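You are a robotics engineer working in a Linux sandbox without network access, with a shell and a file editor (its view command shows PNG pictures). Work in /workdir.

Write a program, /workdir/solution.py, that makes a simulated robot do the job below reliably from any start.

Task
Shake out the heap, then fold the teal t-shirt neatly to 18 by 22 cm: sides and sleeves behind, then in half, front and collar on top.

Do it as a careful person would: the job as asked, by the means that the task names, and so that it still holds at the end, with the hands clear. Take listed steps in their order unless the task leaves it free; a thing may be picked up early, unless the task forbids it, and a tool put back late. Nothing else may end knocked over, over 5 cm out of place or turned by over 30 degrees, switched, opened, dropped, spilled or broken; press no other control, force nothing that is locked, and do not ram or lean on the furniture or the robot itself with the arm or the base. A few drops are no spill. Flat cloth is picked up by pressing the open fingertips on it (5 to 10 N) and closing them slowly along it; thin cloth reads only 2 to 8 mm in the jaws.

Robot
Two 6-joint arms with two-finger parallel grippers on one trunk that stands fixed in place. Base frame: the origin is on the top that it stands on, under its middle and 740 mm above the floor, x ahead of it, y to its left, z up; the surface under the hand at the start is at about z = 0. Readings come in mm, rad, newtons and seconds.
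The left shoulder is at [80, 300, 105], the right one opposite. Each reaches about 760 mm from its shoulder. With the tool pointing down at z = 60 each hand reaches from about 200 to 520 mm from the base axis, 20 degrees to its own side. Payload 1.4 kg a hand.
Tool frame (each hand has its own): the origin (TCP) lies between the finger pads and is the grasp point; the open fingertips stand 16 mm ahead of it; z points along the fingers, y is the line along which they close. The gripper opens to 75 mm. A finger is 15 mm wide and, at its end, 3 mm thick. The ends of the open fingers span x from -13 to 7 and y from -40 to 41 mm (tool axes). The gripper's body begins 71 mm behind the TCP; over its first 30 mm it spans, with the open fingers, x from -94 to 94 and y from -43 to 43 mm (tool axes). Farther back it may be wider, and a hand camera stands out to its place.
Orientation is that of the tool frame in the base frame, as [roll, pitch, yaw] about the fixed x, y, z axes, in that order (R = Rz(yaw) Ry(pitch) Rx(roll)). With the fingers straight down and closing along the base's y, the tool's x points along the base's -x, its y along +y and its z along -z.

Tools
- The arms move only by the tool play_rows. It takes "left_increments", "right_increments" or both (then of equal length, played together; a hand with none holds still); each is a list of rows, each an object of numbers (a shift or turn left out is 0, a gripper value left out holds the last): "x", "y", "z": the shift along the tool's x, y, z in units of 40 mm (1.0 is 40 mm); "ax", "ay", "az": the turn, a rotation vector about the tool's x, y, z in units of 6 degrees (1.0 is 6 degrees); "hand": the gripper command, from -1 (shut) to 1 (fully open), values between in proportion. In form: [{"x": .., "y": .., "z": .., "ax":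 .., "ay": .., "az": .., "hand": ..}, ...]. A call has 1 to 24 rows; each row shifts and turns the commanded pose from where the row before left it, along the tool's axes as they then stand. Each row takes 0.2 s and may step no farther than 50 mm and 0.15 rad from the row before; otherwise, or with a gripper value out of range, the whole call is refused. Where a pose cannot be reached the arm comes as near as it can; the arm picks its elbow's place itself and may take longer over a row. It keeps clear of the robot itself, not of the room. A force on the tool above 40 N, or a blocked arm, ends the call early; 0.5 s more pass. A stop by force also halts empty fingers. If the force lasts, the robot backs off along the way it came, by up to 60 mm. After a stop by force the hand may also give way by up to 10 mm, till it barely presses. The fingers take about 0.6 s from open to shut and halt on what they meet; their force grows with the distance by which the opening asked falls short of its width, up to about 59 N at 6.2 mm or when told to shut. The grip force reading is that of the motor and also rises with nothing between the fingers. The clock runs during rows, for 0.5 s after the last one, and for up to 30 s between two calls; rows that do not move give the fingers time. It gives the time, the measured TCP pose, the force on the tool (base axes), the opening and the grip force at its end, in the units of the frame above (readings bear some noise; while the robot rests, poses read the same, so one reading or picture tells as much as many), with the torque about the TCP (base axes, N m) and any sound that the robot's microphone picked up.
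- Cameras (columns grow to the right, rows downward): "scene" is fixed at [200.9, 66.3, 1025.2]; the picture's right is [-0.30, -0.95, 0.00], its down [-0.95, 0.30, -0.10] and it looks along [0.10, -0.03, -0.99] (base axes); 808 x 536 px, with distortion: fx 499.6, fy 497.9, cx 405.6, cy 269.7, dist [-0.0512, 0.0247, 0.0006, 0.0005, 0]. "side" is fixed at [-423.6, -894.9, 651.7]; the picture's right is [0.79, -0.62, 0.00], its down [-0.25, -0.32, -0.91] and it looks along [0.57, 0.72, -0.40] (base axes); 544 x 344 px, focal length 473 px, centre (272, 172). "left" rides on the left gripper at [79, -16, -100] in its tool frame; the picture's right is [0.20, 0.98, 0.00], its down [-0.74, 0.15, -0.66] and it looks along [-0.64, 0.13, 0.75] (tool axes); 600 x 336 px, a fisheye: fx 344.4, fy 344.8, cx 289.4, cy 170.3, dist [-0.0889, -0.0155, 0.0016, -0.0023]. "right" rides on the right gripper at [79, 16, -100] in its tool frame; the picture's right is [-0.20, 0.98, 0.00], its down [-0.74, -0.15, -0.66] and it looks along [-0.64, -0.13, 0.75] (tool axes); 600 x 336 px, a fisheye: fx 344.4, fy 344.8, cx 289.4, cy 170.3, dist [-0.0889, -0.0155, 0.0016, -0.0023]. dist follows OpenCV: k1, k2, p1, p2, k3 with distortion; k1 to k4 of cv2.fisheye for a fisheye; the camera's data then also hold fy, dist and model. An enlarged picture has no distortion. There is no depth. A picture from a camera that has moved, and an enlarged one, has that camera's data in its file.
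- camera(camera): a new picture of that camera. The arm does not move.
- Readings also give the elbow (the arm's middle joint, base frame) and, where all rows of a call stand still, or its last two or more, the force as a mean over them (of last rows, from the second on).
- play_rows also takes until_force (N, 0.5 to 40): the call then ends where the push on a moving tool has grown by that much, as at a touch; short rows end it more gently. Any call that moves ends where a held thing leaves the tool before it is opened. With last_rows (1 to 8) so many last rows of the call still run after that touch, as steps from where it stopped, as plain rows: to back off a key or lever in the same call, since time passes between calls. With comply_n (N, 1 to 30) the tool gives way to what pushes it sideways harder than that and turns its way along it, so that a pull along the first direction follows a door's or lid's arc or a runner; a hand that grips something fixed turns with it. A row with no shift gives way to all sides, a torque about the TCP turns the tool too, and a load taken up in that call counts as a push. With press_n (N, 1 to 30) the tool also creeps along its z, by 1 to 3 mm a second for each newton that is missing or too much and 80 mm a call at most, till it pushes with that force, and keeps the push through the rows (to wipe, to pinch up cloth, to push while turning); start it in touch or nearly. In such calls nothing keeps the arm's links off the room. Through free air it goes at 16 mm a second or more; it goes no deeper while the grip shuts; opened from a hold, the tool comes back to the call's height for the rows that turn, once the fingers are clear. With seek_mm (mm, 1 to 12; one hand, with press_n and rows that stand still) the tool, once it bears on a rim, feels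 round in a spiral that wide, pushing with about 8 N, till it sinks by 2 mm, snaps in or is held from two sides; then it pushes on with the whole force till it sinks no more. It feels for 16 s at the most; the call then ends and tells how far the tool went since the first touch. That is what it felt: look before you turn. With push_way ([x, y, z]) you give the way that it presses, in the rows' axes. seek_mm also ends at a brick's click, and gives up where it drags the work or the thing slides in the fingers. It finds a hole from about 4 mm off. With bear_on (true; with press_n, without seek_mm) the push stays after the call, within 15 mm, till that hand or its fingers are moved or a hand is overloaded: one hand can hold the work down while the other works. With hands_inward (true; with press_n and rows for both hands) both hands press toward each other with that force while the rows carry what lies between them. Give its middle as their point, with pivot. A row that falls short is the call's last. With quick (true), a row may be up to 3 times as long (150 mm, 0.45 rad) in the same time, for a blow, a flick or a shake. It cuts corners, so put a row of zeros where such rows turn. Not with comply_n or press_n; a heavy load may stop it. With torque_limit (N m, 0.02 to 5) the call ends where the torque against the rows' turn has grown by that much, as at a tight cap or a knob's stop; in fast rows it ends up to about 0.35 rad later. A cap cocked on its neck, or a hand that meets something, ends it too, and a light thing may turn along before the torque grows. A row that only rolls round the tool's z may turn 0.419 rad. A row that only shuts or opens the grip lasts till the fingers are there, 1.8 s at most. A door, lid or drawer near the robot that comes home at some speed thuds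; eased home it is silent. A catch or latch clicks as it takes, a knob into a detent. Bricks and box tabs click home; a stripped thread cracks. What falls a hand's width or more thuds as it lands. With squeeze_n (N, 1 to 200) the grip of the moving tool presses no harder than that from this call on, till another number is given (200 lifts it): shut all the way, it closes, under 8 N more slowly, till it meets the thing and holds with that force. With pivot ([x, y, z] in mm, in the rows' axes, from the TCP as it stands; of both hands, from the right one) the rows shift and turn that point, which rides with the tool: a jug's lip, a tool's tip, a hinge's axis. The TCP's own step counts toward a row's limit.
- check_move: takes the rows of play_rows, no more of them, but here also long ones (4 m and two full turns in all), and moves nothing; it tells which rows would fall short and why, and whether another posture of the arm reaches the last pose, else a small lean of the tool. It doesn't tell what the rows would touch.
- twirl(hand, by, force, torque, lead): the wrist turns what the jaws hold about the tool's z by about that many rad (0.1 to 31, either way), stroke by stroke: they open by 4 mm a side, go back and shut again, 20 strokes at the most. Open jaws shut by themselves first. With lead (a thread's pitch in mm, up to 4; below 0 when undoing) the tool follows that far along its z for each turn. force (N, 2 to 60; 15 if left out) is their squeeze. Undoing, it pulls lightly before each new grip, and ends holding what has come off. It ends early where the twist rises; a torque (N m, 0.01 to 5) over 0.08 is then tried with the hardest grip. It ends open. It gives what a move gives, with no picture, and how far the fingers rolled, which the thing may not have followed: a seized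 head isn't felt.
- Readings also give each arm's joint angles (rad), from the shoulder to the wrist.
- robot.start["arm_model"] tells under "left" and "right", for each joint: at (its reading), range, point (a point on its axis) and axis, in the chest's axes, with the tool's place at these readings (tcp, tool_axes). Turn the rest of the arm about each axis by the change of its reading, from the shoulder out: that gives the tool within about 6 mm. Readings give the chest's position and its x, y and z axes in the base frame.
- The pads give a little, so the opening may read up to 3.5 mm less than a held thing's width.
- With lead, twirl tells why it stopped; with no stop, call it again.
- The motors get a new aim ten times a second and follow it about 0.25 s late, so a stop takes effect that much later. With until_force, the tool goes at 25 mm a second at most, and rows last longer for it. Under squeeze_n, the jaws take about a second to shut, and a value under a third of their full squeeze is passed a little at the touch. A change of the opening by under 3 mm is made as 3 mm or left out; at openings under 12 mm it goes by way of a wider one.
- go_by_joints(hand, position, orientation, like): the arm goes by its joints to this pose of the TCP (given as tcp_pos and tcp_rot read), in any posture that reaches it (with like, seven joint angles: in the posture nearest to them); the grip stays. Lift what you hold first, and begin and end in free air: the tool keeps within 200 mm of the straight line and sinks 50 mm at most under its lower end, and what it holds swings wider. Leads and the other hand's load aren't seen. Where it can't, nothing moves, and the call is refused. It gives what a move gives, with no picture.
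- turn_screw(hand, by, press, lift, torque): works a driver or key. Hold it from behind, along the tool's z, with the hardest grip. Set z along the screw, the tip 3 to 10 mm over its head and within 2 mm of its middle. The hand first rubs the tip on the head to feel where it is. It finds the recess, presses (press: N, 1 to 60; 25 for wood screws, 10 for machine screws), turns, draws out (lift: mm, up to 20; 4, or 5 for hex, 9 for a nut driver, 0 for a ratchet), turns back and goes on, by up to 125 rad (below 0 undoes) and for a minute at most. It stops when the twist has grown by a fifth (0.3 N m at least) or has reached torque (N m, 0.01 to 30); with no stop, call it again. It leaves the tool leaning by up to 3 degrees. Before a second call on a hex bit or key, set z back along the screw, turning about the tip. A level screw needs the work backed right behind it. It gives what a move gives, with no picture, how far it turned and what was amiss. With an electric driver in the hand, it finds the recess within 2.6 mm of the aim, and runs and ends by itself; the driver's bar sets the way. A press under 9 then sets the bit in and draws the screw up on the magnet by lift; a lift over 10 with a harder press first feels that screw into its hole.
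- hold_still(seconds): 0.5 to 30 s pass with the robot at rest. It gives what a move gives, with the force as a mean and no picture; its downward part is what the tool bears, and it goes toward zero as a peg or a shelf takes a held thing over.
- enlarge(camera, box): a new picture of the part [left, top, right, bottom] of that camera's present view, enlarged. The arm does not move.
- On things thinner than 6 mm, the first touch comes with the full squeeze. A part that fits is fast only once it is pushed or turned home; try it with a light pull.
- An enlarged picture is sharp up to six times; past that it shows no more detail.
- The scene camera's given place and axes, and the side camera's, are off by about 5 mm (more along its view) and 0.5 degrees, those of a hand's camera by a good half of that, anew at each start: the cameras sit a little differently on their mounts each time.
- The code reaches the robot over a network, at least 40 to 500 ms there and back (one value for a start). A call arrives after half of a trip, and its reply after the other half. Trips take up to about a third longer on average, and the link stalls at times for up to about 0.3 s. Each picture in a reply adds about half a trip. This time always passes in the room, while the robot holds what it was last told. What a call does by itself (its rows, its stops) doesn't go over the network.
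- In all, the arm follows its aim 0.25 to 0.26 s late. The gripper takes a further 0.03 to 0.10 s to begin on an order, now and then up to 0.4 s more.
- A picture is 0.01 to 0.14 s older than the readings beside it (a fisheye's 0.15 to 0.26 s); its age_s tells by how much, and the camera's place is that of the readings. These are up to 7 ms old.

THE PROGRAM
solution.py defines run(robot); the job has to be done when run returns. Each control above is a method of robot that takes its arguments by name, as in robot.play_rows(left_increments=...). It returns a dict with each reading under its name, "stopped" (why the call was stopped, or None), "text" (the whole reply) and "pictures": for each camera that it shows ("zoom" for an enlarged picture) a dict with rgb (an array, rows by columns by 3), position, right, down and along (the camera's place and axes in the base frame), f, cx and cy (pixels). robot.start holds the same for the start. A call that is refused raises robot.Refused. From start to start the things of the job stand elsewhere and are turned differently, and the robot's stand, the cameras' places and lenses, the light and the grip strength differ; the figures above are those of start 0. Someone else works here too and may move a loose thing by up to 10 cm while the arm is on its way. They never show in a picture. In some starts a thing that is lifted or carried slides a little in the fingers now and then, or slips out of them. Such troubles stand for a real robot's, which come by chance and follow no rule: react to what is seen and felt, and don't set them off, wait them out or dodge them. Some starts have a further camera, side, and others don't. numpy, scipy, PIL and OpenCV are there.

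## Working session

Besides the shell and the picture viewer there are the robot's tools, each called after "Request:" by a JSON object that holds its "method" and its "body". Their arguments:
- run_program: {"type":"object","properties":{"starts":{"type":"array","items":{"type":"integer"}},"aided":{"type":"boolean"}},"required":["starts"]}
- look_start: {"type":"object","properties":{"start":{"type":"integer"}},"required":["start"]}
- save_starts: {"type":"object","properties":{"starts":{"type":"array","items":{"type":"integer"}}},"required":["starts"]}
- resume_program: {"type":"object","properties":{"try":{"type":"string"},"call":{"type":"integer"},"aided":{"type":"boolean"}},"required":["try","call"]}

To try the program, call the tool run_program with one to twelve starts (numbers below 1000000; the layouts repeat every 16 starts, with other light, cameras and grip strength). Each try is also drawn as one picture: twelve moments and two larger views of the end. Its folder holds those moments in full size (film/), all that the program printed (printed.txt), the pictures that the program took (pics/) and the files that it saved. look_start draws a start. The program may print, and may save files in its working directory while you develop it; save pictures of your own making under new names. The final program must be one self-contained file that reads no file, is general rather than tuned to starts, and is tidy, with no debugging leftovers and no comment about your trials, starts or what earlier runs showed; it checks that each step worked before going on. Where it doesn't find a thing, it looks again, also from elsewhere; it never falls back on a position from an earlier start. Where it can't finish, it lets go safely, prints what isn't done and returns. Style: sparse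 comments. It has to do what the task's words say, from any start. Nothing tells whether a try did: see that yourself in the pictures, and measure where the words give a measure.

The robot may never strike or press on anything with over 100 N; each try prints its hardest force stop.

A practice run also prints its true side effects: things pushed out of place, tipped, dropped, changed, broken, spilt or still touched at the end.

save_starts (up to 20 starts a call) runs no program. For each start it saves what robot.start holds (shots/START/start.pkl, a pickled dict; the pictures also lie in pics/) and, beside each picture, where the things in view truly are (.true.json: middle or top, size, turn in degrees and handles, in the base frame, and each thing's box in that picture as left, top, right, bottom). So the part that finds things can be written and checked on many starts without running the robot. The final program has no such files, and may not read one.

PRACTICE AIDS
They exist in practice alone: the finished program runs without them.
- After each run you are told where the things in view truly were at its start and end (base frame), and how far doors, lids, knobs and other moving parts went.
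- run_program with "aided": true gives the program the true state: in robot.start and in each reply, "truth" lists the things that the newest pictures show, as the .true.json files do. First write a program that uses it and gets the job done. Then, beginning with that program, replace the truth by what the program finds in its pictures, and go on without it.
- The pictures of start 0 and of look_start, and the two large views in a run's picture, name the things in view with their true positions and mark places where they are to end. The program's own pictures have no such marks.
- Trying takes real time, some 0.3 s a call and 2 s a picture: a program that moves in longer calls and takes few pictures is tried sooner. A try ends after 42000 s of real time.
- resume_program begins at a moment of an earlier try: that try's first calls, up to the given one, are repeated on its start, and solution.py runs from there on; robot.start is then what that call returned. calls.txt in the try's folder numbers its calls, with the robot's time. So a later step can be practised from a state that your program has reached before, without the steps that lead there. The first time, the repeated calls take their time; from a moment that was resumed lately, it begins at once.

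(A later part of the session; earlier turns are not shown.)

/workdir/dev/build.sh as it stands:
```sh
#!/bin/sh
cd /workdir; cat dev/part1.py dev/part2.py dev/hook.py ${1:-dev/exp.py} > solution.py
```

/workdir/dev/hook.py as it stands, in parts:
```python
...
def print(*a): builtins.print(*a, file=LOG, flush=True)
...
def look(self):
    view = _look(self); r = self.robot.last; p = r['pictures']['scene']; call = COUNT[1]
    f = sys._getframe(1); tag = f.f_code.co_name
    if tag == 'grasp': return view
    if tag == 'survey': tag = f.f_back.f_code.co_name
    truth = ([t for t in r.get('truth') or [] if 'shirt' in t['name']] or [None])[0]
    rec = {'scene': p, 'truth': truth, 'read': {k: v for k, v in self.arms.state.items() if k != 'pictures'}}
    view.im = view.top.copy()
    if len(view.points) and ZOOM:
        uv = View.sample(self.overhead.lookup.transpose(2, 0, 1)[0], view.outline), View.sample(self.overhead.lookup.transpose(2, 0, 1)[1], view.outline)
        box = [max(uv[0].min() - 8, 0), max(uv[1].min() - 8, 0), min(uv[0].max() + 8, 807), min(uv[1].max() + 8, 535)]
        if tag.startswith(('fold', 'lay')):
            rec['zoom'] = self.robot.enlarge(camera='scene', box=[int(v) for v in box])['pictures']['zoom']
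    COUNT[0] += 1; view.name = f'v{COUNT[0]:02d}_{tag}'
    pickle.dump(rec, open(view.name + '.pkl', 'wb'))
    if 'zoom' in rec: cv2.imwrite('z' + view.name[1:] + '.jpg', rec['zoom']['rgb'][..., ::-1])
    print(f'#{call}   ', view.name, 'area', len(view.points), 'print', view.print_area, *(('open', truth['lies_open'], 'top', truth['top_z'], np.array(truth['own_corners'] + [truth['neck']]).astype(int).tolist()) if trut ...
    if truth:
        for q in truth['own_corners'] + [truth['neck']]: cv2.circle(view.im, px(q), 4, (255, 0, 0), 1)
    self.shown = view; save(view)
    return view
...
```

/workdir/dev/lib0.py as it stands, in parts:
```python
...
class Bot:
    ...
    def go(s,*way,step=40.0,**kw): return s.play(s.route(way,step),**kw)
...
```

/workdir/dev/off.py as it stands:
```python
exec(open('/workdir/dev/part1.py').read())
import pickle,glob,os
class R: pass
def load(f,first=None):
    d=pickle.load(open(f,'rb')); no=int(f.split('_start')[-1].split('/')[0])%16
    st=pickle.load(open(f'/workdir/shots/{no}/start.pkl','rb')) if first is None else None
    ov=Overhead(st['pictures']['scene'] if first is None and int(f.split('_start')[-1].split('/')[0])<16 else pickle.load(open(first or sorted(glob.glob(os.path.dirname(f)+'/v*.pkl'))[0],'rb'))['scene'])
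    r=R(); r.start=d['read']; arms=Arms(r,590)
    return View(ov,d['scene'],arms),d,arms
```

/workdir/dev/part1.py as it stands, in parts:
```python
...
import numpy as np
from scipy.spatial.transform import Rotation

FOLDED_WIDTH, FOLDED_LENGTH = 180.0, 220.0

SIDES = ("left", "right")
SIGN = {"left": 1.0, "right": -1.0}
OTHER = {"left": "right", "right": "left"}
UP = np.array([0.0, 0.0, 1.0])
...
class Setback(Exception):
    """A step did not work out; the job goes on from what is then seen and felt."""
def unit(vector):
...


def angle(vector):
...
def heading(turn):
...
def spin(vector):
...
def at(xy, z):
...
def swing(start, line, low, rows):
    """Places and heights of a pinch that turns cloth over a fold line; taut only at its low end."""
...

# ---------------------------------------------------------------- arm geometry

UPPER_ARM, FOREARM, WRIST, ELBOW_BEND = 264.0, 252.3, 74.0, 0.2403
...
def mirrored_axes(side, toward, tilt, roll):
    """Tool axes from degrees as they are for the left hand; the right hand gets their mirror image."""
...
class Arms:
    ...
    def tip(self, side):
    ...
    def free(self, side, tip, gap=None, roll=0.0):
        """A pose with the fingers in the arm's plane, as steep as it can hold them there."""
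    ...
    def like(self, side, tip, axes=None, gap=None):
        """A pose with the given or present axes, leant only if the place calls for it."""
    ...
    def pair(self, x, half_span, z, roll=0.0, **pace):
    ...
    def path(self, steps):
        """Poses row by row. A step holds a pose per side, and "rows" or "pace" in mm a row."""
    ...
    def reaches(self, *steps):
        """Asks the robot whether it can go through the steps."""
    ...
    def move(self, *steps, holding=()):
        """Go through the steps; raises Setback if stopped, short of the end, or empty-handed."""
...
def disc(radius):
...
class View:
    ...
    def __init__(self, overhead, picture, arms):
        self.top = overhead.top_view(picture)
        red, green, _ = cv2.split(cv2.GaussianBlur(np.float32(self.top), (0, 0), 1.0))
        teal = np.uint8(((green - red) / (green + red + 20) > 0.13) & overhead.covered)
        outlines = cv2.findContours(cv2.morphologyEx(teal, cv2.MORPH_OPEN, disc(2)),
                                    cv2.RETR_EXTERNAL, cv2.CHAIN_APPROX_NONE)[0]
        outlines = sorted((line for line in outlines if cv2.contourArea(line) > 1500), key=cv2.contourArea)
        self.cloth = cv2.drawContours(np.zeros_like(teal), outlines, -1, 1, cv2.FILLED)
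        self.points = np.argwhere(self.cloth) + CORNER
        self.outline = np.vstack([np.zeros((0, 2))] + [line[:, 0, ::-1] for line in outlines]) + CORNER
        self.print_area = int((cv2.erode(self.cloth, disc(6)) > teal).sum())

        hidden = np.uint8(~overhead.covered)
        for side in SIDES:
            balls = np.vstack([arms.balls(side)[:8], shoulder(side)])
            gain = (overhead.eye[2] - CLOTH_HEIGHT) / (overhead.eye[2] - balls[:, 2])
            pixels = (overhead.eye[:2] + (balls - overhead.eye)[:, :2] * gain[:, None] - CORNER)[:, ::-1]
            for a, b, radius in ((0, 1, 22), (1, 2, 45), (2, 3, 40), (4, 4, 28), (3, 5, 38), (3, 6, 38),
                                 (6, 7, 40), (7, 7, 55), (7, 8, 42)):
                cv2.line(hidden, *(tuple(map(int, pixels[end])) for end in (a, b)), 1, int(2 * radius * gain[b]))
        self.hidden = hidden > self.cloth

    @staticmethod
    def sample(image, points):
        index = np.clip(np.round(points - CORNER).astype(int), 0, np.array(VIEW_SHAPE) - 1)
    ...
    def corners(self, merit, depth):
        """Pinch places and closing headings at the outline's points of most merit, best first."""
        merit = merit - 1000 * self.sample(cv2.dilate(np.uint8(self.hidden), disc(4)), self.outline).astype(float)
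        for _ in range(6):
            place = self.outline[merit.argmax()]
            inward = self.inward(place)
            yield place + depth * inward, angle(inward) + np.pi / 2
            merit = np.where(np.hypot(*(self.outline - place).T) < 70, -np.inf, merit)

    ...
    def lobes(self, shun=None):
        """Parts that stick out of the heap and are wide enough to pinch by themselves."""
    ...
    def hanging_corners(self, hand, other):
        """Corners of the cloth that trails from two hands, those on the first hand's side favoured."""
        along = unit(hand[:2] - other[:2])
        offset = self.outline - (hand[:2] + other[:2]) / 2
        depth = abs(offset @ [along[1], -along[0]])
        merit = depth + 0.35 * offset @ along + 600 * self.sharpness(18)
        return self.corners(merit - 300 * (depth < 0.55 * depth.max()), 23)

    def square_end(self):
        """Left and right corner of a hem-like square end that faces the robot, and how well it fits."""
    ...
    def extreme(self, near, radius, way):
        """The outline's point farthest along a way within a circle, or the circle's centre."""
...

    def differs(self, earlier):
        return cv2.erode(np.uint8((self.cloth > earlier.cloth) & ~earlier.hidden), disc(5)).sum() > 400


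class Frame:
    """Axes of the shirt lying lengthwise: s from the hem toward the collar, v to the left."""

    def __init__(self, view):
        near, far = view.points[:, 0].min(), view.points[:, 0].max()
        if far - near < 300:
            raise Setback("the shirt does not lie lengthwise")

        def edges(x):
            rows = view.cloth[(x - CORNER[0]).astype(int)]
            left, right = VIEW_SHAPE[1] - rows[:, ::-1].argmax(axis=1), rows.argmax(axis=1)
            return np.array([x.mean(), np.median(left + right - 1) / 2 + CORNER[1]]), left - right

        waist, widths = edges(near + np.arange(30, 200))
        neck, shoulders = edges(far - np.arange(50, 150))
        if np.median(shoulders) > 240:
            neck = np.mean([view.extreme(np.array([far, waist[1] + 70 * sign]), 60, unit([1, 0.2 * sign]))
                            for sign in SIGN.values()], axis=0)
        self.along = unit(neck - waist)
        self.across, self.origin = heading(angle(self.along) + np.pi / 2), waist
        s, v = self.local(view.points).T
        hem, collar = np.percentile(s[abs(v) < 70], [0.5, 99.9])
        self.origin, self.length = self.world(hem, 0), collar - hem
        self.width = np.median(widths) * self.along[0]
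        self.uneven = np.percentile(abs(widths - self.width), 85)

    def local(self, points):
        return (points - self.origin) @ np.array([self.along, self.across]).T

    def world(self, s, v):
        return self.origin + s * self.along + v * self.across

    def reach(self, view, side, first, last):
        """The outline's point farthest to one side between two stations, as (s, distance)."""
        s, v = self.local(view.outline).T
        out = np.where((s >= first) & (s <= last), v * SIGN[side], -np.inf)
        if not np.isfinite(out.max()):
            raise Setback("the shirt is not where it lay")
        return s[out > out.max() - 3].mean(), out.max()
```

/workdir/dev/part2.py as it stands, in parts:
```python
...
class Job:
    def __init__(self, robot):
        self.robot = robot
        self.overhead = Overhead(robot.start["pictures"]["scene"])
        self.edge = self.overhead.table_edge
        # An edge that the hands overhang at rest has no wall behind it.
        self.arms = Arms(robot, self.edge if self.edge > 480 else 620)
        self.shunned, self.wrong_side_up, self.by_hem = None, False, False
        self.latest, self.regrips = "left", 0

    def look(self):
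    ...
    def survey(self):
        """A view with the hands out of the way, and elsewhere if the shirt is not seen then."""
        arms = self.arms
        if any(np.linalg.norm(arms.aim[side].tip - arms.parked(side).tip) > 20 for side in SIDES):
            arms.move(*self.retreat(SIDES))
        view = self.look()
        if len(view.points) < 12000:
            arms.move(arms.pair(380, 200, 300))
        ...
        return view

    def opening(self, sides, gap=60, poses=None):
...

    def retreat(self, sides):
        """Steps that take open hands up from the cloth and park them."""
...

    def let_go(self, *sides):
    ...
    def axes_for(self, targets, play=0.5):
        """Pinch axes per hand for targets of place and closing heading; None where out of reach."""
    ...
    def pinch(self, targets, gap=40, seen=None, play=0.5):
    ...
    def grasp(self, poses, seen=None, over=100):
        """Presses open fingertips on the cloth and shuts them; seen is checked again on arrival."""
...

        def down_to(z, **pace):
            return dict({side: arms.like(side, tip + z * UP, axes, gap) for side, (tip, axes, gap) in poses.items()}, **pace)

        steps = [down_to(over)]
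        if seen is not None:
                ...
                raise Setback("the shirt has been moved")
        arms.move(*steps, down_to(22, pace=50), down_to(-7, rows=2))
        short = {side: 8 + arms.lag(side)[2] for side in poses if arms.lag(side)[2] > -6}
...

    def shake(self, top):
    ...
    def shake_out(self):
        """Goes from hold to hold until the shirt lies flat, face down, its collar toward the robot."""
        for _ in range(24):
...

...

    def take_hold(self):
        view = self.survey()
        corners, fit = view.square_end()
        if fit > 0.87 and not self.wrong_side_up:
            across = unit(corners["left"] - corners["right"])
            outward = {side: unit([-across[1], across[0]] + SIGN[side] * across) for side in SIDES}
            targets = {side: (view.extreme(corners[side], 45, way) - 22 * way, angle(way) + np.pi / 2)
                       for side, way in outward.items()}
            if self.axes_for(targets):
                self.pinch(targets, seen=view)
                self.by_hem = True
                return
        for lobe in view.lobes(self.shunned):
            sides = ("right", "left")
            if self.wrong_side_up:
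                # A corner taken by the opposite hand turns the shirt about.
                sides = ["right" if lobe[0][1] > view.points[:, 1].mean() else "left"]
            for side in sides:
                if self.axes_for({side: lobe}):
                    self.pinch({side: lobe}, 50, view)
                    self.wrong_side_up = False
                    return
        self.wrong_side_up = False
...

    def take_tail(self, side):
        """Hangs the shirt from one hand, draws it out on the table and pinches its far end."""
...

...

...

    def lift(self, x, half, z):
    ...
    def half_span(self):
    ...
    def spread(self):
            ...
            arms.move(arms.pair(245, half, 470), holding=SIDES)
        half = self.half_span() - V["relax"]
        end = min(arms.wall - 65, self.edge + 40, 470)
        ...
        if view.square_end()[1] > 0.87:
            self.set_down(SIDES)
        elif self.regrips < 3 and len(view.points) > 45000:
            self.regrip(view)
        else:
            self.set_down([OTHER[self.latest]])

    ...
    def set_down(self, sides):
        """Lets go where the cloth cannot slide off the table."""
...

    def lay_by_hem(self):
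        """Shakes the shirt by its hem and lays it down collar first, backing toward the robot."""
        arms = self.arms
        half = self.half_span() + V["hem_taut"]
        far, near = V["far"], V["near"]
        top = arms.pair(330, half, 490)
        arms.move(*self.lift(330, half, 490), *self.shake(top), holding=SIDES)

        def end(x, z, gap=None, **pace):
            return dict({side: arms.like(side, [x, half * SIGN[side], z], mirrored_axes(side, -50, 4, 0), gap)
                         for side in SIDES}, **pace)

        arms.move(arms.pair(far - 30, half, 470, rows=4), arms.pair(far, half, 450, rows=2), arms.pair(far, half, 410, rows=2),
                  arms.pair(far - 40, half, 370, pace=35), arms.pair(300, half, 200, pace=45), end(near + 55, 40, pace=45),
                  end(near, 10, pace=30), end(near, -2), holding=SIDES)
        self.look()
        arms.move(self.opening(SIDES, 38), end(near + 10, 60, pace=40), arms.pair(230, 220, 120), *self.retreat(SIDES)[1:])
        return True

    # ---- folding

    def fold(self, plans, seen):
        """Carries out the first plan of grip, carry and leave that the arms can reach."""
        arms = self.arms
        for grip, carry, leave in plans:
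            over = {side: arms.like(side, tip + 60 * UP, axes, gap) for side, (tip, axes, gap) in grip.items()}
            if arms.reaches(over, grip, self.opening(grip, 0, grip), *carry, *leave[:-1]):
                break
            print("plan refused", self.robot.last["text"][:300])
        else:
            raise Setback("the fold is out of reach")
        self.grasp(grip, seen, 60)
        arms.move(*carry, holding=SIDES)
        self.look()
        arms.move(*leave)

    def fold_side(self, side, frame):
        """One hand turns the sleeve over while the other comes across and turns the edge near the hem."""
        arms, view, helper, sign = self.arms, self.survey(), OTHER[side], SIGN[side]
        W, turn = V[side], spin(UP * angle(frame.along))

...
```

View /tmp/m.png

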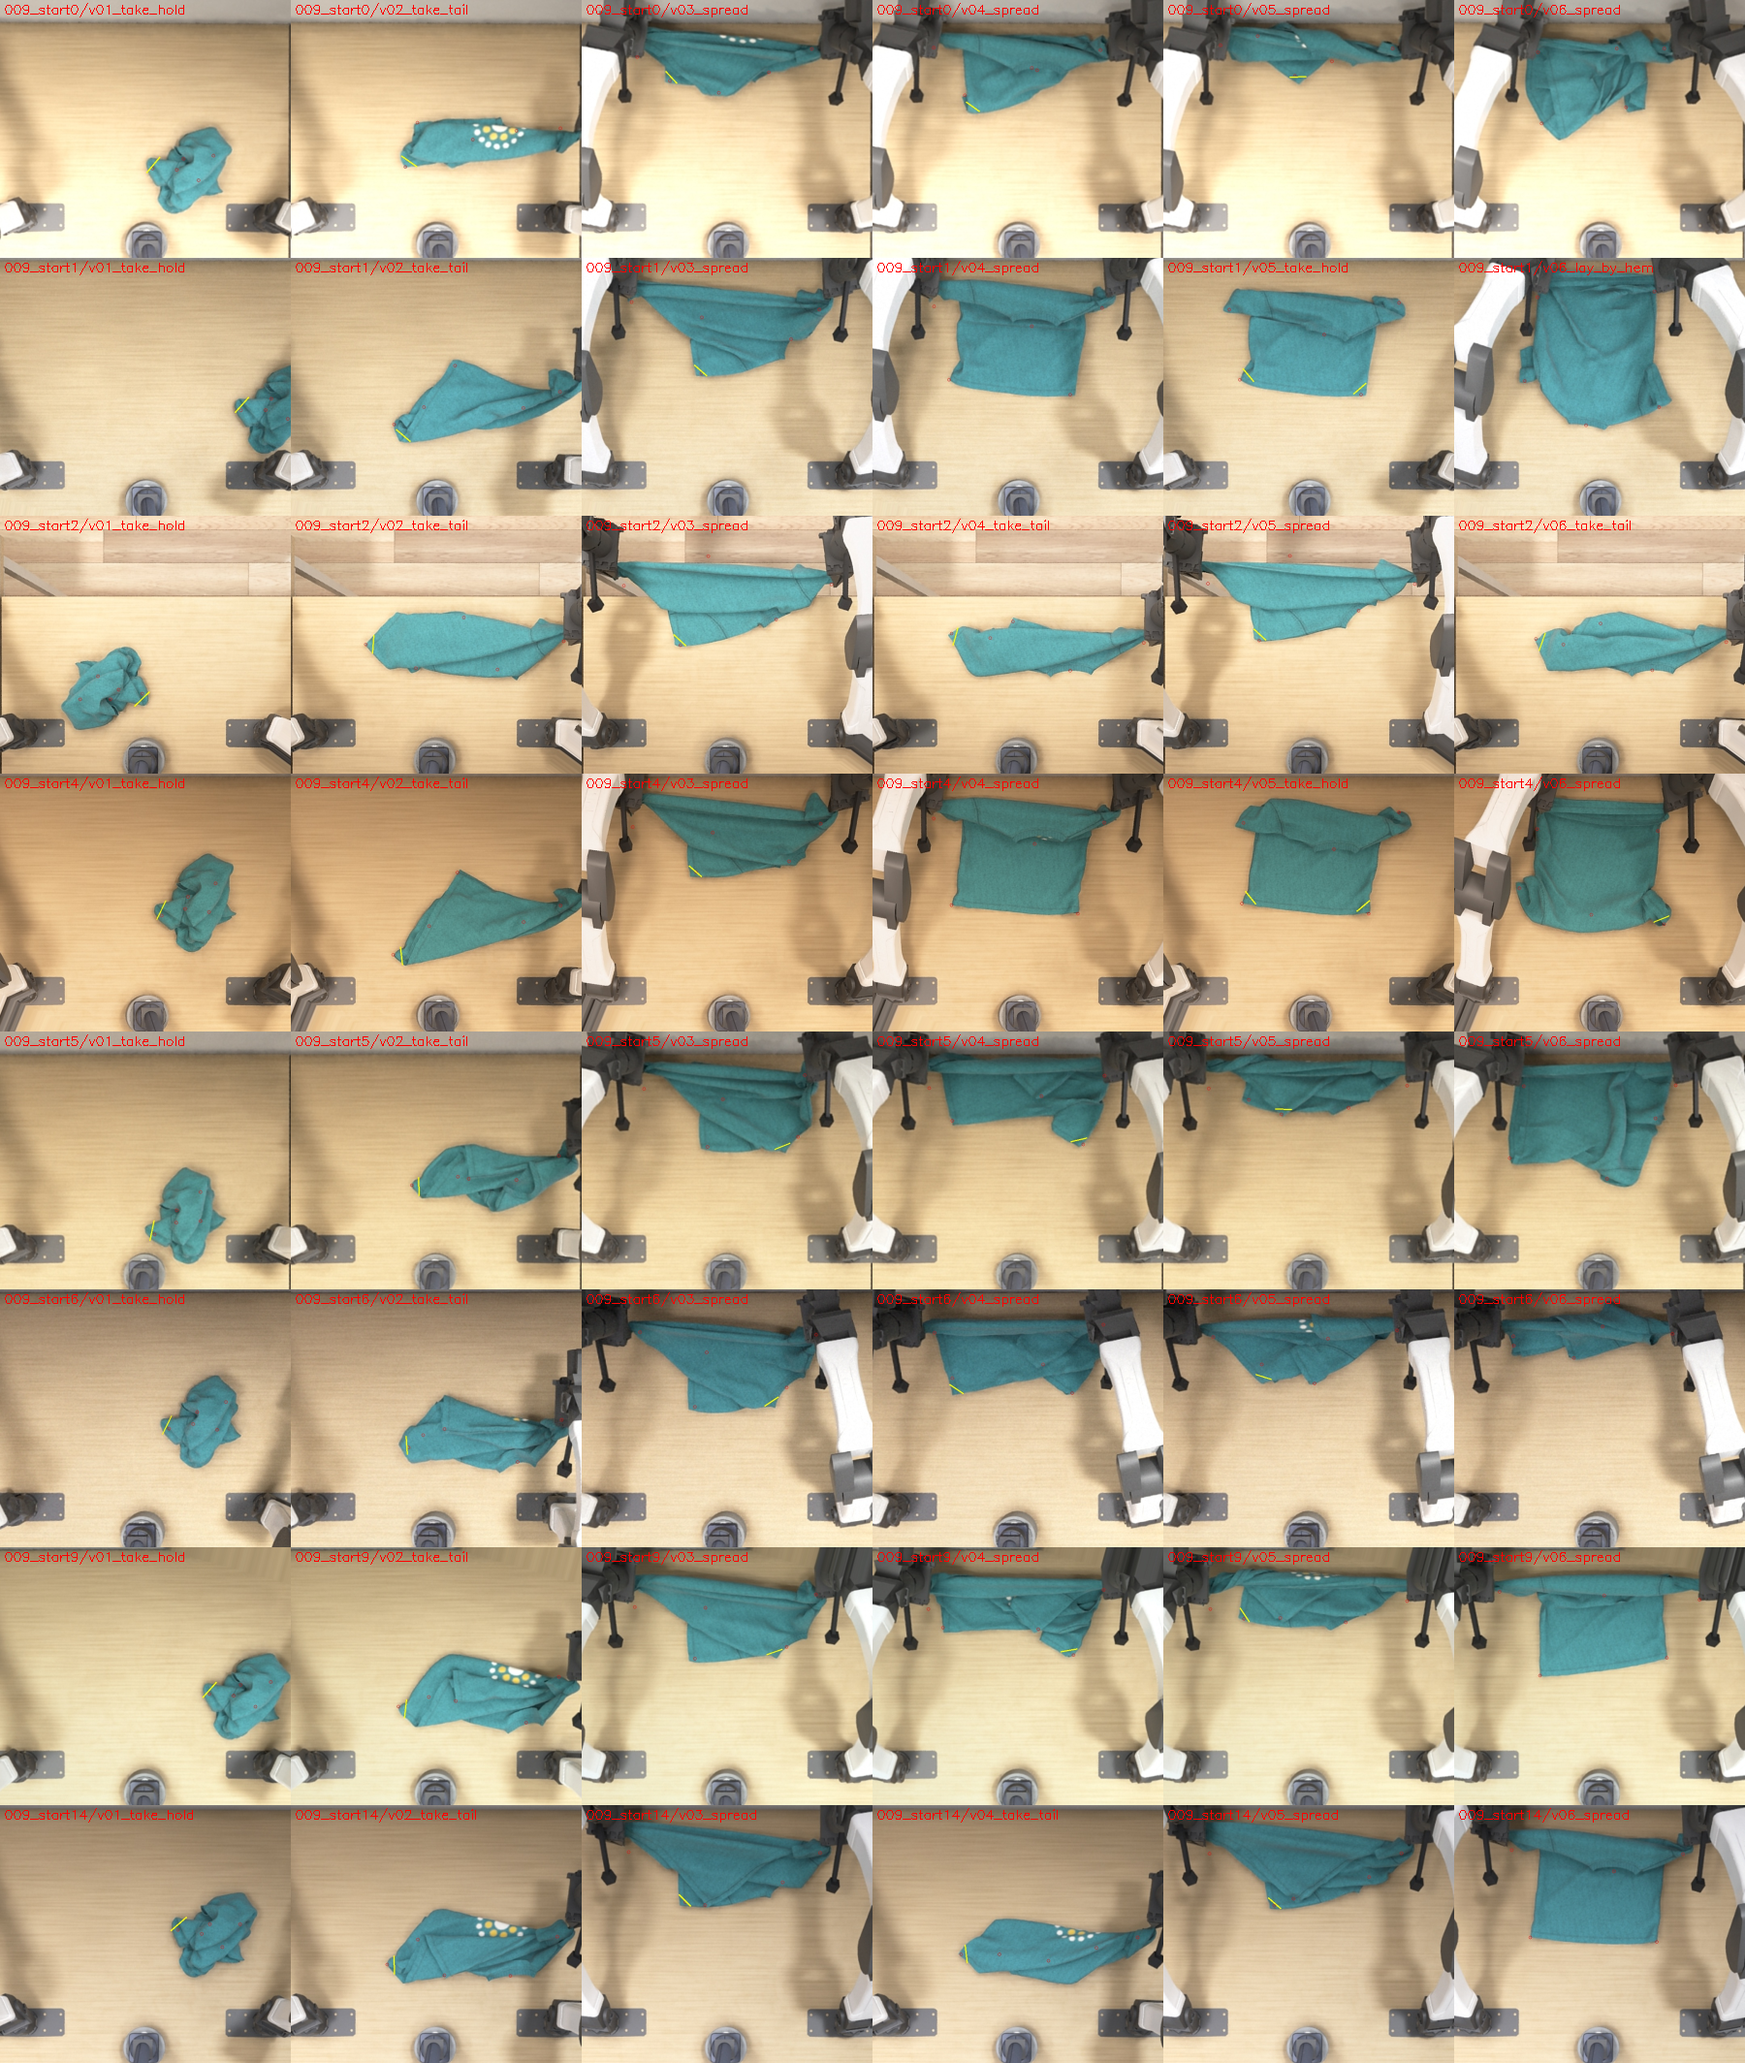

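```bash
cd /workdir; cp dev/part1.py dev/part1_v2.py; cp dev/part2.py dev/part2_v2.py
python3 - <<'EOF'
s=open('dev/part1.py').read()
s=s.replace("from scipy.spatial.transform import Rotation\n","from scipy.spatial.transform import Rotation\nfrom scipy.stats import theilslopes\n")
s=s.replace("FOLDED_WIDTH, FOLDED_LENGTH = 180.0, 220.0\n","""FOLDED_WIDTH, FOLDED_LENGTH = 180.0, 220.0
STRIP_WIDTH = FOLDED_WIDTH - 4  # the two halves never lie quite flush
SHIRT_LENGTH = 2 * FOLDED_LENGTH - 12
""")
s=s.replace('''# ---------------------------------------------------------------- arm geometry
''','''def straight(places, values, otherwise=0.0):
    """A line through values that may hold strays; level if they lie close together."""
    if len(places) < 5:
        return np.poly1d([otherwise])
    slope = theilslopes(values, places)[0] if np.ptp(places) > 80 else 0.0
    return np.poly1d([slope, np.median(values - slope * places)])


# ---------------------------------------------------------------- arm geometry
''')
s=s.replace('''        self.hidden = hidden > self.cloth
''','''        self.hidden = hidden > self.cloth
        self.in_view = self.sample(cv2.dilate(np.uint8(self.hidden), disc(5)), self.outline) == 0
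        self.overhangs = self.points[:, 0].max(initial=0) > overhead.table_edge - 8
''')
s=s.replace('''        merit = merit - 1000 * self.sample(cv2.dilate(np.uint8(self.hidden), disc(4)), self.outline).astype(float)
''','''        merit = merit - 1000.0 * ~self.in_view
''')
s=s.replace("depth + 0.35 * offset @ along","depth + 0.1 * offset @ along")
s=s.replace('''    def differs(self, earlier):''','''    def border(self, origin, along, outward, first, last):
        """Stations along a line and how far out the cloth reaches there; hidden ones are left out."""
        s, out = (self.outline - origin) @ along, (self.outline - origin) @ outward
        bands = (np.flatnonzero(abs(s - station) < 3) for station in np.arange(first, last, 6))
        found = np.array([band[out[band].argmax()] for band in bands if len(band)], int)
        found = found[self.in_view[found]]
        return s[found], out[found]

    def differs(self, earlier):''')
i=s.index("class Frame:")
s=s[:i]+'''class Frame:
    """Axes of the shirt lying lengthwise: s from the hem toward the collar, v to the left."""

    def __init__(self, view, folded=()):
        near, far = view.points[:, 0].min(initial=999), view.points[:, 0].max(initial=0)
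        if far - near < 200:
            raise Setback("the shirt does not lie lengthwise")
        self.origin, self.along, self.across = np.array([near, 0.0]), heading(0), heading(np.pi / 2)
        edges = {side: SIGN[side] * straight(*self.side(view, side, 380 if side in folded else 220)) for side in SIDES}
        middle = (edges["left"] + edges["right"]) / 2
        if len(folded) == 1:
            middle = edges[folded[0]] - SIGN[folded[0]] * STRIP_WIDTH / 2 * np.hypot(1, edges[folded[0]][1])
        waist, neck = self.world(110, middle(110)), self.world(far - near, middle(far - near))
        if not folded and not view.overhangs:
            neck = np.mean([view.extreme(neck + [0, 65 * sign], 60, unit([1, 0.2 * sign])) for sign in SIGN.values()], axis=0)
        self.origin, self.along = waist, unit(neck - waist)
        self.across = heading(angle(self.along) + np.pi / 2)
        self.origin = self.world(-straight(*self.end(view, -1), 110)(0), 0)
        s, v = self.local(view.points).T
        self.length = SHIRT_LENGTH if view.overhangs else s[abs(v) < 70].max(initial=0)

    def local(self, points):
        return (points - self.origin) @ np.array([self.along, self.across]).T

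    def world(self, s, v):
        return self.origin + s * self.along + v * self.across

    def side(self, view, side, last, first=25):
        return view.border(self.origin, self.along, self.across * SIGN[side], first, last)

    def end(self, view, sign):
        return view.border(self.origin, self.across, self.along * sign, -66, 67)

    def reach(self, view, side, s):
        """How far the cloth reaches to one side at a station."""
        out = self.side(view, side, s + 7, s - 6)[1]
        if not len(out):
            raise Setback("the shirt's edge is not to be seen")
        return out.max()


# ---------------------------------------------------------------- folds

class SideFold:
    """One hand turns the sleeve over while the other comes across and turns the edge near the hem.

    Places are pairs of distance from the shirt's middle and height.
    """

    POSTURES = (45, 17, -41), (45, 13, -45), (60, 12, -41), (75, 8, -35), (92, 0, -33)

    def __init__(self, arms, view, frame, side, inset, posture):
        self.arms, self.frame, self.side, self.helper = arms, frame, side, OTHER[side]
        near, self.lean, self.toward = posture
        self.station = {side: frame.length - 125, self.helper: near}
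        self.opposite = straight(*frame.side(view, self.helper, 220))
        edge = {hand: frame.reach(view, side, s) for hand, s in self.station.items()}
        self.grip = self.step({side: (edge[side] - inset - 2, 0), self.helper: (edge[self.helper] - inset, 0)}, 0, 36)
        arcs = {side: swing(edge[side] - 12, STRIP_WIDTH / 2 + V["wide"][0], 25, 9),
                self.helper: swing(edge[self.helper] - 12, STRIP_WIDTH / 2 + V["wide"][1], 20, 9)}
        self.carry = [self.step({hand: arcs[hand][row] for hand in SIDES}, (row + 1) / 9) for row in range(9)]
        self.end = {hand: arcs[hand][-1] for hand in SIDES}

    def step(self, places, share=1, gap=None, **pace):
        sign, turn = SIGN[self.side], spin(UP * angle(self.frame.along))
        axes = {self.side: spin([sign * 0.14 * share, 0, 0]) @ mirrored_axes(self.side, self.toward, 12, 0),
                self.helper: spin([0, np.radians(self.lean), 0]) @ mirrored_axes(self.helper, -90, 45 * share, -90)}
        return dict({hand: self.arms.like(hand, at(self.frame.world(self.station[hand], v * sign), z), turn @ axes[hand], gap)
                     for hand, (v, z) in places.items()}, **pace)

    def excess(self, view):
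        """How far the crease still lies outside its line at each hand."""
        s, out = self.frame.side(view, self.helper, 220)
        s, moved = s[abs(out - self.opposite(s)) < 20], (out - self.opposite(s))[abs(out - self.opposite(s)) < 20]
        crease = straight(*self.frame.side(view, self.side, self.frame.length - 45), STRIP_WIDTH / 2)
        return {hand: crease(station) + straight(s, moved)(min(station, 220)) - STRIP_WIDTH / 2
                for hand, station in self.station.items()}

    def leave(self, end):
        """The fingers open a little and smooth the flap down on their way out."""
        return [self.step(end, gap=22),
                self.step({self.side: end[self.side] + (-35, 0), self.helper: end[self.helper] + (-25, -3)}, pace=15),
                self.step({self.side: (end[self.side][0] + 10, 100), self.helper: (-100, 90)})]


class HalfFold:
    """Both hands carry the shoulders' corners to the hem, low, so that the sleeves stay in.

    Places are pairs of distance from the hem and height.
    """

    POSTURES = (-80, 26, 15), (-70, 26, 8), (-55, 28, 0)
    GRIP = -45, 33, 0

    def __init__(self, arms, frame, posture):
        self.arms, self.frame, self.posture = arms, frame, np.array(posture)
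        self.held = {side: frame.local(arms.tip(side)[:2]) for side in SIDES}
        self.end = {side: np.array([2 * (FOLDED_LENGTH + V["long"]) - s, 18]) for side, (s, _) in self.held.items()}
        self.carry = [self.step({side: (self.held[side][0] - 64, 80) for side in SIDES}, 0.2, pace=30),
                      self.step({side: self.end[side] + (87, 62) for side in SIDES}, 0.8, pace=30),
                      self.step(self.end, pace=20)]

    def step(self, places, share=1, gap=None, **pace):
        toward, tilt, lean = self.GRIP + (self.posture - self.GRIP) * share
        turn = spin(UP * angle(self.frame.along)) @ spin([0, -np.radians(lean), 0])
        aside = share * (self.held["left"][1] + self.held["right"][1]) / 2 * V["centre"]
        return dict({side: self.arms.like(side, at(self.frame.world(s, self.held[side][1] - aside), z),
                                          turn @ mirrored_axes(side, toward, tilt, 0), gap)
                     for side, (s, z) in places.items()}, **pace)

    def excess(self, view):
        crease = straight(*self.frame.end(view, 1))
        return {side: crease(v) - (FOLDED_LENGTH - 2) for side, (_, v) in self.held.items()}

    def leave(self, end):
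        turn = spin(UP * angle(self.frame.along))
        return [self.step(end, gap=22), self.step({side: end[side] + (-22, -3) for side in SIDES}, pace=12),
                {side: self.arms.like(side, at(self.frame.world(end[side][0], 110 * SIGN[side]), 90),
                                      turn @ mirrored_axes(side, -55, 22, 0)) for side in SIDES},
                self.arms.pair(230, 220, 120)]
'''
open('dev/part1.py','w').write(s)

s=open('dev/part2.py').read()
s=s.replace('''        self.shunned, self.wrong_side_up, self.by_hem = None, False, False
        self.latest, self.regrips = "left", 0
''','''        self.shunned, self.by_hem, self.latest = None, False, "left"
        self.regrips = self.lays = 0
''')
s=s.replace('"""Goes from hold to hold until the shirt lies flat, face down, its collar toward the robot."""','"""Goes from hold to hold until the shirt lies flat, face down, its hem toward the robot."""')
a=s.index("    def take_hold(self):"); b=s.index("    def take_tail(self, side):")
s=s[:a]+'''    def take_hold(self):
        view = self.survey()
        corners, fit = view.square_end()
        if fit > 0.87 and self.lays < 2 and self.axes_for(self.hem_targets(view, corners)):
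            self.pinch(self.hem_targets(view, corners), seen=view)
            self.by_hem = True
            return
        self.lays = 0
        for lobe in view.lobes(self.shunned):
            for side in SIDES:
                if self.axes_for({side: lobe}):
                    return self.pinch({side: lobe}, 50, view)
        raise Setback("no corner of the shirt is within reach")

    @staticmethod
    def hem_targets(view, corners):
        across = unit(corners["left"] - corners["right"])
        outward = {side: unit([-across[1], across[0]] + SIGN[side] * across) for side in SIDES}
        return {side: (view.extreme(corners[side], 50, way) - 22 * way, angle(way) + np.pi / 2)
                for side, way in outward.items()}

'''+s[b:]
s=s.replace('self.half_span() - V["relax"]','self.half_span() - 10')
s=s.replace('''            self.set_down(SIDES)
        elif self.regrips''','''            self.set_down(SIDES)
        elif half < 155 and len(view.points) > 100000 and not self.lays:
            self.by_hem = True
        elif self.regrips''')
a=s.index("    def lay_by_hem(self):")
s=s[:a]+'''    def lay_by_hem(self):
        """Shakes the shirt by its hem and lays it down collar first; tells whether it then lies right."""
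        arms = self.arms
        half = self.half_span() + 6
        far = min(arms.wall - 24, 535)
        near = far - 437 if self.edge > 480 else 88
        top = arms.pair(330, half, 490)
        arms.move(*self.lift(330, half, 490), *self.shake(top), holding=SIDES)

        def end(x, z, **pace):
            return dict({side: arms.like(side, [x, half * SIGN[side], z], mirrored_axes(side, -50, 4, 0))
                         for side in SIDES}, **pace)

        arms.move(arms.pair(far - 30, half, 470, rows=4), arms.pair(far, half, 450, rows=2), arms.pair(far, half, 410, rows=2),
                  arms.pair(far - 40, half, 370, pace=35), arms.pair(300, half, 200, pace=45), end(near + 55, 40, pace=45),
                  end(near, 10, pace=30), end(near, -2), holding=SIDES)
        if self.look().print_area > 2500:
            return self.turn_about(half)
        arms.move(self.opening(SIDES, 38), end(near + 10, 60, pace=40), arms.pair(230, 220, 120), self.retreat(SIDES)[1])
        self.by_hem = False
        self.lays += 1
        return self.lies_flat(self.survey())

    def turn_about(self, half):
        """Sets the hem down crosswise and takes each corner with the other hand."""
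        arms = self.arms
        x = {"left": min(440, self.edge - 40)}
        x["right"] = max(x["left"] - 2 * half, 150)

        def crosswise(y, z, **pace):
            return dict({side: arms.free(side, [x[side], y, z]) for side in SIDES}, **pace)

        arms.move(*self.lift(300, half, 400), crosswise(70, 380), crosswise(10, 120, pace=45),
                  crosswise(-80, 10, pace=35), holding=SIDES)
        corners = {OTHER[side]: arms.tip(side)[:2] for side in SIDES}
        self.let_go(*SIDES)
        view = self.survey()
        self.pinch(self.hem_targets(view, corners), seen=view)

    @staticmethod
    def lies_flat(view):
        frame = Frame(view)
        out = np.concatenate([frame.side(view, side, 220)[1] for side in SIDES])
        half = np.median(out)
        shoulders = min(frame.reach(view, side, frame.length - 115) for side in SIDES)
        print("flat?", frame.origin, frame.along, frame.length, half, np.percentile(abs(out - half), 90), shoulders)
        return (frame.length > SHIRT_LENGTH - 25 and half > 140 and np.percentile(abs(out - half), 90) < 14
                and shoulders > half - 15 and abs(frame.across[0]) < 0.2 and view.print_area < 800)

    # ---- folding

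    def choose(self, folds, *lead):
        """The first way of folding that the arms can reach, with some pulling to spare."""
        for fold in folds:
            end = {hand: place - (25, 0) for hand, place in fold.end.items()}
            if self.arms.reaches(*(step(fold) for step in lead), *fold.carry, fold.step(end), *fold.leave(end)):
                return fold
            print("plan refused", self.robot.last["text"][:300])
        raise Setback("the fold is out of reach")

    def turn_over(self, fold):
        """Carries the flap over, draws it on until the crease is seen on its line, and lets go."""
        arms, end = self.arms, fold.end
        arms.move(*fold.carry, holding=SIDES)
        for _ in range(3):
            excess = fold.excess(self.look())
            print("excess", excess)
            if max(excess.values()) < 3.5:
                break
            end = {hand: end[hand] - (np.clip(1.7 * excess[hand], 0, 40), 0) for hand in SIDES}
            arms.move(fold.step(end, pace=15), holding=SIDES)
        arms.move(*fold.leave(end), self.retreat(SIDES)[1])

    def fold_side(self, side, folded):
        for inset in (7, 12, 9):
            view = self.survey()
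            frame = Frame(view, folded)
            print("frame", frame.origin, frame.along, frame.length)
            fold = self.choose((SideFold(self.arms, view, frame, side, inset, posture) for posture in SideFold.POSTURES),
                               lambda fold: self.raised(fold.grip, 60), lambda fold: fold.grip,
                               lambda fold: self.opening(SIDES, 0, fold.grip))
            try:
                self.grasp(fold.grip, view, 60)
            except Setback as trouble:
                print("setback:", trouble)
                self.let_go(*SIDES)
                continue
            return self.turn_over(fold)
        raise Setback(f"the {side} edge could not be picked up")

    def take_shoulders(self):
        for inset in (9, 15, 12):
            view = self.survey()
            frame = Frame(view, SIDES)
            print("strip", frame.origin, frame.along, frame.length, [straight(*frame.side(view, side, 380))([0, 380]) for side in SIDES])
            grip = {}
            for side in SIDES:
                out = SIGN[side] * frame.across
                corner = view.extreme(frame.world(frame.length - 20, SIGN[side] * STRIP_WIDTH / 2), 45, unit(frame.along + 2 * out))
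                grip[side] = self.arms.like(side, at(corner - inset * unit(frame.along + out), 0),
                                            spin(UP * angle(frame.along)) @ mirrored_axes(side, *HalfFold.GRIP), 36)
            try:
                self.grasp(grip, view, 60)
                return frame
            except Setback as trouble:
                print("setback:", trouble)
                self.let_go(*SIDES)
        raise Setback("the shoulders could not be picked up")

    def fold_in_half(self):
        arms, frame = self.arms, self.take_shoulders()
        # The hem is drawn clear of the camera post's foot first.
        way = min(82 - frame.origin[0], arms.wall - 48 - max(arms.tip(side)[0] for side in SIDES))
        if way > 4:
            arms.move(dict({side: arms.like(side, at(arms.tip(side)[:2] + (way + 4) * frame.along, 14)) for side in SIDES}, pace=12),
                      holding=SIDES)
        frame.origin = frame.world(-straight(*frame.end(self.look(), -1))(0), 0)
        print("hem", frame.origin)
        self.turn_over(self.choose(HalfFold(arms, frame, posture) for posture in HalfFold.POSTURES))
        view = self.survey()
        print("folded", cv2.minAreaRect(np.float32(view.points)), len(view.points), view.print_area, np.hypot(*view.points.T).min())
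'''
s=s.replace('''        def down_to(z, **pace):
            return dict({side: arms.like(side, tip + z * UP, axes, gap) for side, (tip, axes, gap) in poses.items()}, **pace)

        steps = [down_to(over)]''','''        steps = [self.raised(poses, over)]''')
s=s.replace("arms.move(*steps, down_to(22, pace=50), down_to(-7, rows=2))","arms.move(*steps, self.raised(poses, 22, pace=50), self.raised(poses, -7, rows=2))")
s=s.replace('''    def retreat(self, sides):''','''    def raised(self, poses, by, **pace):
        return dict({side: self.arms.like(side, tip + by * UP, axes, gap) for side, (tip, axes, gap) in poses.items()}, **pace)

    def retreat(self, sides):''')
s=s.replace('''        arms = self.arms

        steps = [self.raised''','''        arms = self.arms
        steps = [self.raised''')
open('dev/part2.py','w').write(s)
EOF
cat > dev/exp.py <<'EOF'
V = dict(wide=(24, 16), long=28, centre=1)
def experiment(job):
    LIMIT[0] = 210
    job.shake_out()
    LIMIT[0] = job.arms.state['clock'] + 100
    job.fold_side('left', ())
    job.fold_side('right', ('left',))
    job.fold_in_half()
EOF
cat dev/fake.py; sed -i "s/if tag.startswith(('fold', 'lay')):/if tag.startswith(('fold', 'lay', 'take_sh')):/" dev/hook.py
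cat > /tmp/t.py <<'EOF'
exec(open('/workdir/dev/off.py').read())
np.set_printoptions(precision=1,suppress=True,linewidth=200)
V=dict(wide=(24,16))
for run in ('017','018','019'):
    fs=sorted(glob.glob(f'/workdir/runs/{run}_start4/v*.pkl'))
    print(run,[os.path.basename(f) for f in fs])
    folded=[]
    for i,f in enumerate(fs):
        if f.endswith('fold_side.pkl') and i+1<len(fs) and fs[i+1].endswith('_fold.pkl'):
            side=SIDES[len(folded)]
            v,d,arms=load(f); fr=Frame(v,tuple(folded)); fo=SideFold(arms,v,fr,side,7,SideFold.POSTURES[0])
            h=load(fs[i+1])[0]; r=load(fs[i+2])[0]
            print(side,fr.origin,fr.along*100,round(fr.length),'held',{k:round(x,1) for k,x in fo.excess(h).items()},'released',{k:round(x,1) for k,x in fo.excess(r).items()})
            print('   ',fr.side(h,side,383)[0].astype(int)); print('   ',fr.side(h,side,383)[1].astype(int)); print('   ',fr.side(h,OTHER[side],220)[0].astype(int)); print('   ',fr.side(h,OTHER[side],220)[1].astype(int))
            folded.append(side)
EOF
python3 /tmp/t.py
```

```text
"""kinematic stand-in: catches coding errors and unreachable rows before a slow run"""
import sys,os,pickle,runpy,numpy as np,tempfile,json
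sys.path.insert(0,'/workdir/dev')
from lib0 import ik,Rot
class Fake:
    class Refused(Exception): pass
    def __init__(s,no):
        s.start=pickle.load(open(f'/workdir/shots/{no}/start.pkl','rb')); s.tr=json.load(open(f'/workdir/shots/{no}/pics/000_scene.true.json'))['things']; s.start['truth']=s.tr
        s.p={k:np.array(s.start[k+'_tcp_pos']) for k in('left','right')}; s.R={k:Rot.from_euler('xyz',s.start[k+'_tcp_rot']).as_matrix() for k in s.p}; s.t=0; s.g={k:75 for k in s.p}
    def reply(s):
        r={'stopped':None,'text':'clock','clock':s.t,'pictures':{},'truth':s.tr}
        for k in s.p: r.update({k+'_tcp_pos':list(s.p[k]),k+'_tcp_rot':list(Rot.from_matrix(s.R[k]).as_euler('xyz')),k+'_force':[0,0,0],k+'_opening':s.g[k],k+'_finger_force':0})
        return r
    def play_rows(s,quick=False,**kw):
        for k in s.p:
            rows=kw.get(k+'_increments')
            if not rows: continue
            assert len(rows)<=24; n=len(rows)
            for row in rows:
                d=np.array([row.get(a,0) for a in 'xyz'])*40; w=np.radians(6)*np.array([row.get(a,0) for a in('ax','ay','az')])
                f=3 if quick else 1
                assert np.linalg.norm(d)<=50*f and np.linalg.norm(w)<=0.15*f,(d,w); assert abs(row.get('hand',0))<=1
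                s.p[k]=s.p[k]+s.R[k]@d; s.R[k]=s.R[k]@Rot.from_rotvec(w).as_matrix()
                if 'hand' in row: s.g[k]=max(4,(row['hand']+1)*37.5)
                m,q,pt=ik(k,s.p[k],s.R[k])
                if m<0: print('   FAKE unreachable',k,np.round(s.p[k]),np.round(q,2),round(m,2))
        s.t+=0.2*n+0.7; return s.reply()
    def check_move(s,**kw):
        assert all(len(v)<=24 for v in kw.values() if isinstance(v,list)); return s.reply()
    def hold_still(s,seconds): s.t+=seconds; return s.reply()
    def camera(s,camera): r=s.reply(); r['pictures'][camera]=s.start['pictures'][camera]; s.t+=.3; return r
    def enlarge(s,camera,box): r=s.reply(); r['pictures']['zoom']=s.start['pictures'][camera]; s.t+=.3; return r
if __name__=='__main__':
    for no in map(int,sys.argv[1:]):
        d=f'/tmp/fake/x_start{no}'; os.makedirs(d,exist_ok=True); os.chdir(d)
        runpy.run_path('/workdir/solution.py')['run'](Fake(no%16))
017 ['v01_experiment.pkl', 'v02_fold_side.pkl', 'v03_fold_side.pkl', 'v04_fold_side.pkl', 'v05_fold_side.pkl', 'v06_fold_in_half.pkl']
018 []
019 ['v01_experiment.pkl', 'v02_fold_side.pkl', 'v03_fold.pkl', 'v04_fold_side.pkl', 'v05_fold.pkl', 'v06_fold_in_half.pkl', 'v07_fold.pkl', 'v08_fold_in_half.pkl']
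left [62.2  9.6] [99.8 -6.5] 427 held {'left': np.float64(4.9), 'right': np.float64(7.7)} released {'left': np.float64(4.2), 'right': np.float64(11.9)}
    [ 27  33  39  45  51  55  61  68  75  81  87  89  99 105 111 113 123 125 135 139 147 153 155 165 167 280 361 369 375 381]
    [ 95  95  96  96  96  97  96  96  95  95  96  96  96  96  96  96  96  96  96  96  96  96  96  96  96 -33  91  90  89  89]
    [ 22  33  37  44  46  55  58 196 202 208 214]
    [150 150 151 152 151 152 152 153 152 152 152]
right [59.2 22.2] [99.6 -8.7] 432 held {'right': np.float64(-9.8), 'left': np.float64(-5.1)} released {'right': np.float64(-8.9), 'left': np.float64(-4.0)}
    [ 22  28  34  40  46  52  58  64  74  76  82  88  95 100 106 112 121 124 130 136 142 148 155 160 171 172 178 189 190 196 203 208 215 220 226 232 243 244 250 259 262 269 274 280 288 293 298]
    [92 93 92 92 91 90 90 89 90 89 89 88 89 88 88 87 87 87 87 86 86 85 85 85 85 85 84 84 84 84 84 84 84 84 83 84 84 84 83 83 83 84 83 84 84 84 83]
    [ 27  33  39  45  50  57  63  69  73 207 213 215]
    [77 77 79 80 80 80 80 81 81 82 84 84]
```

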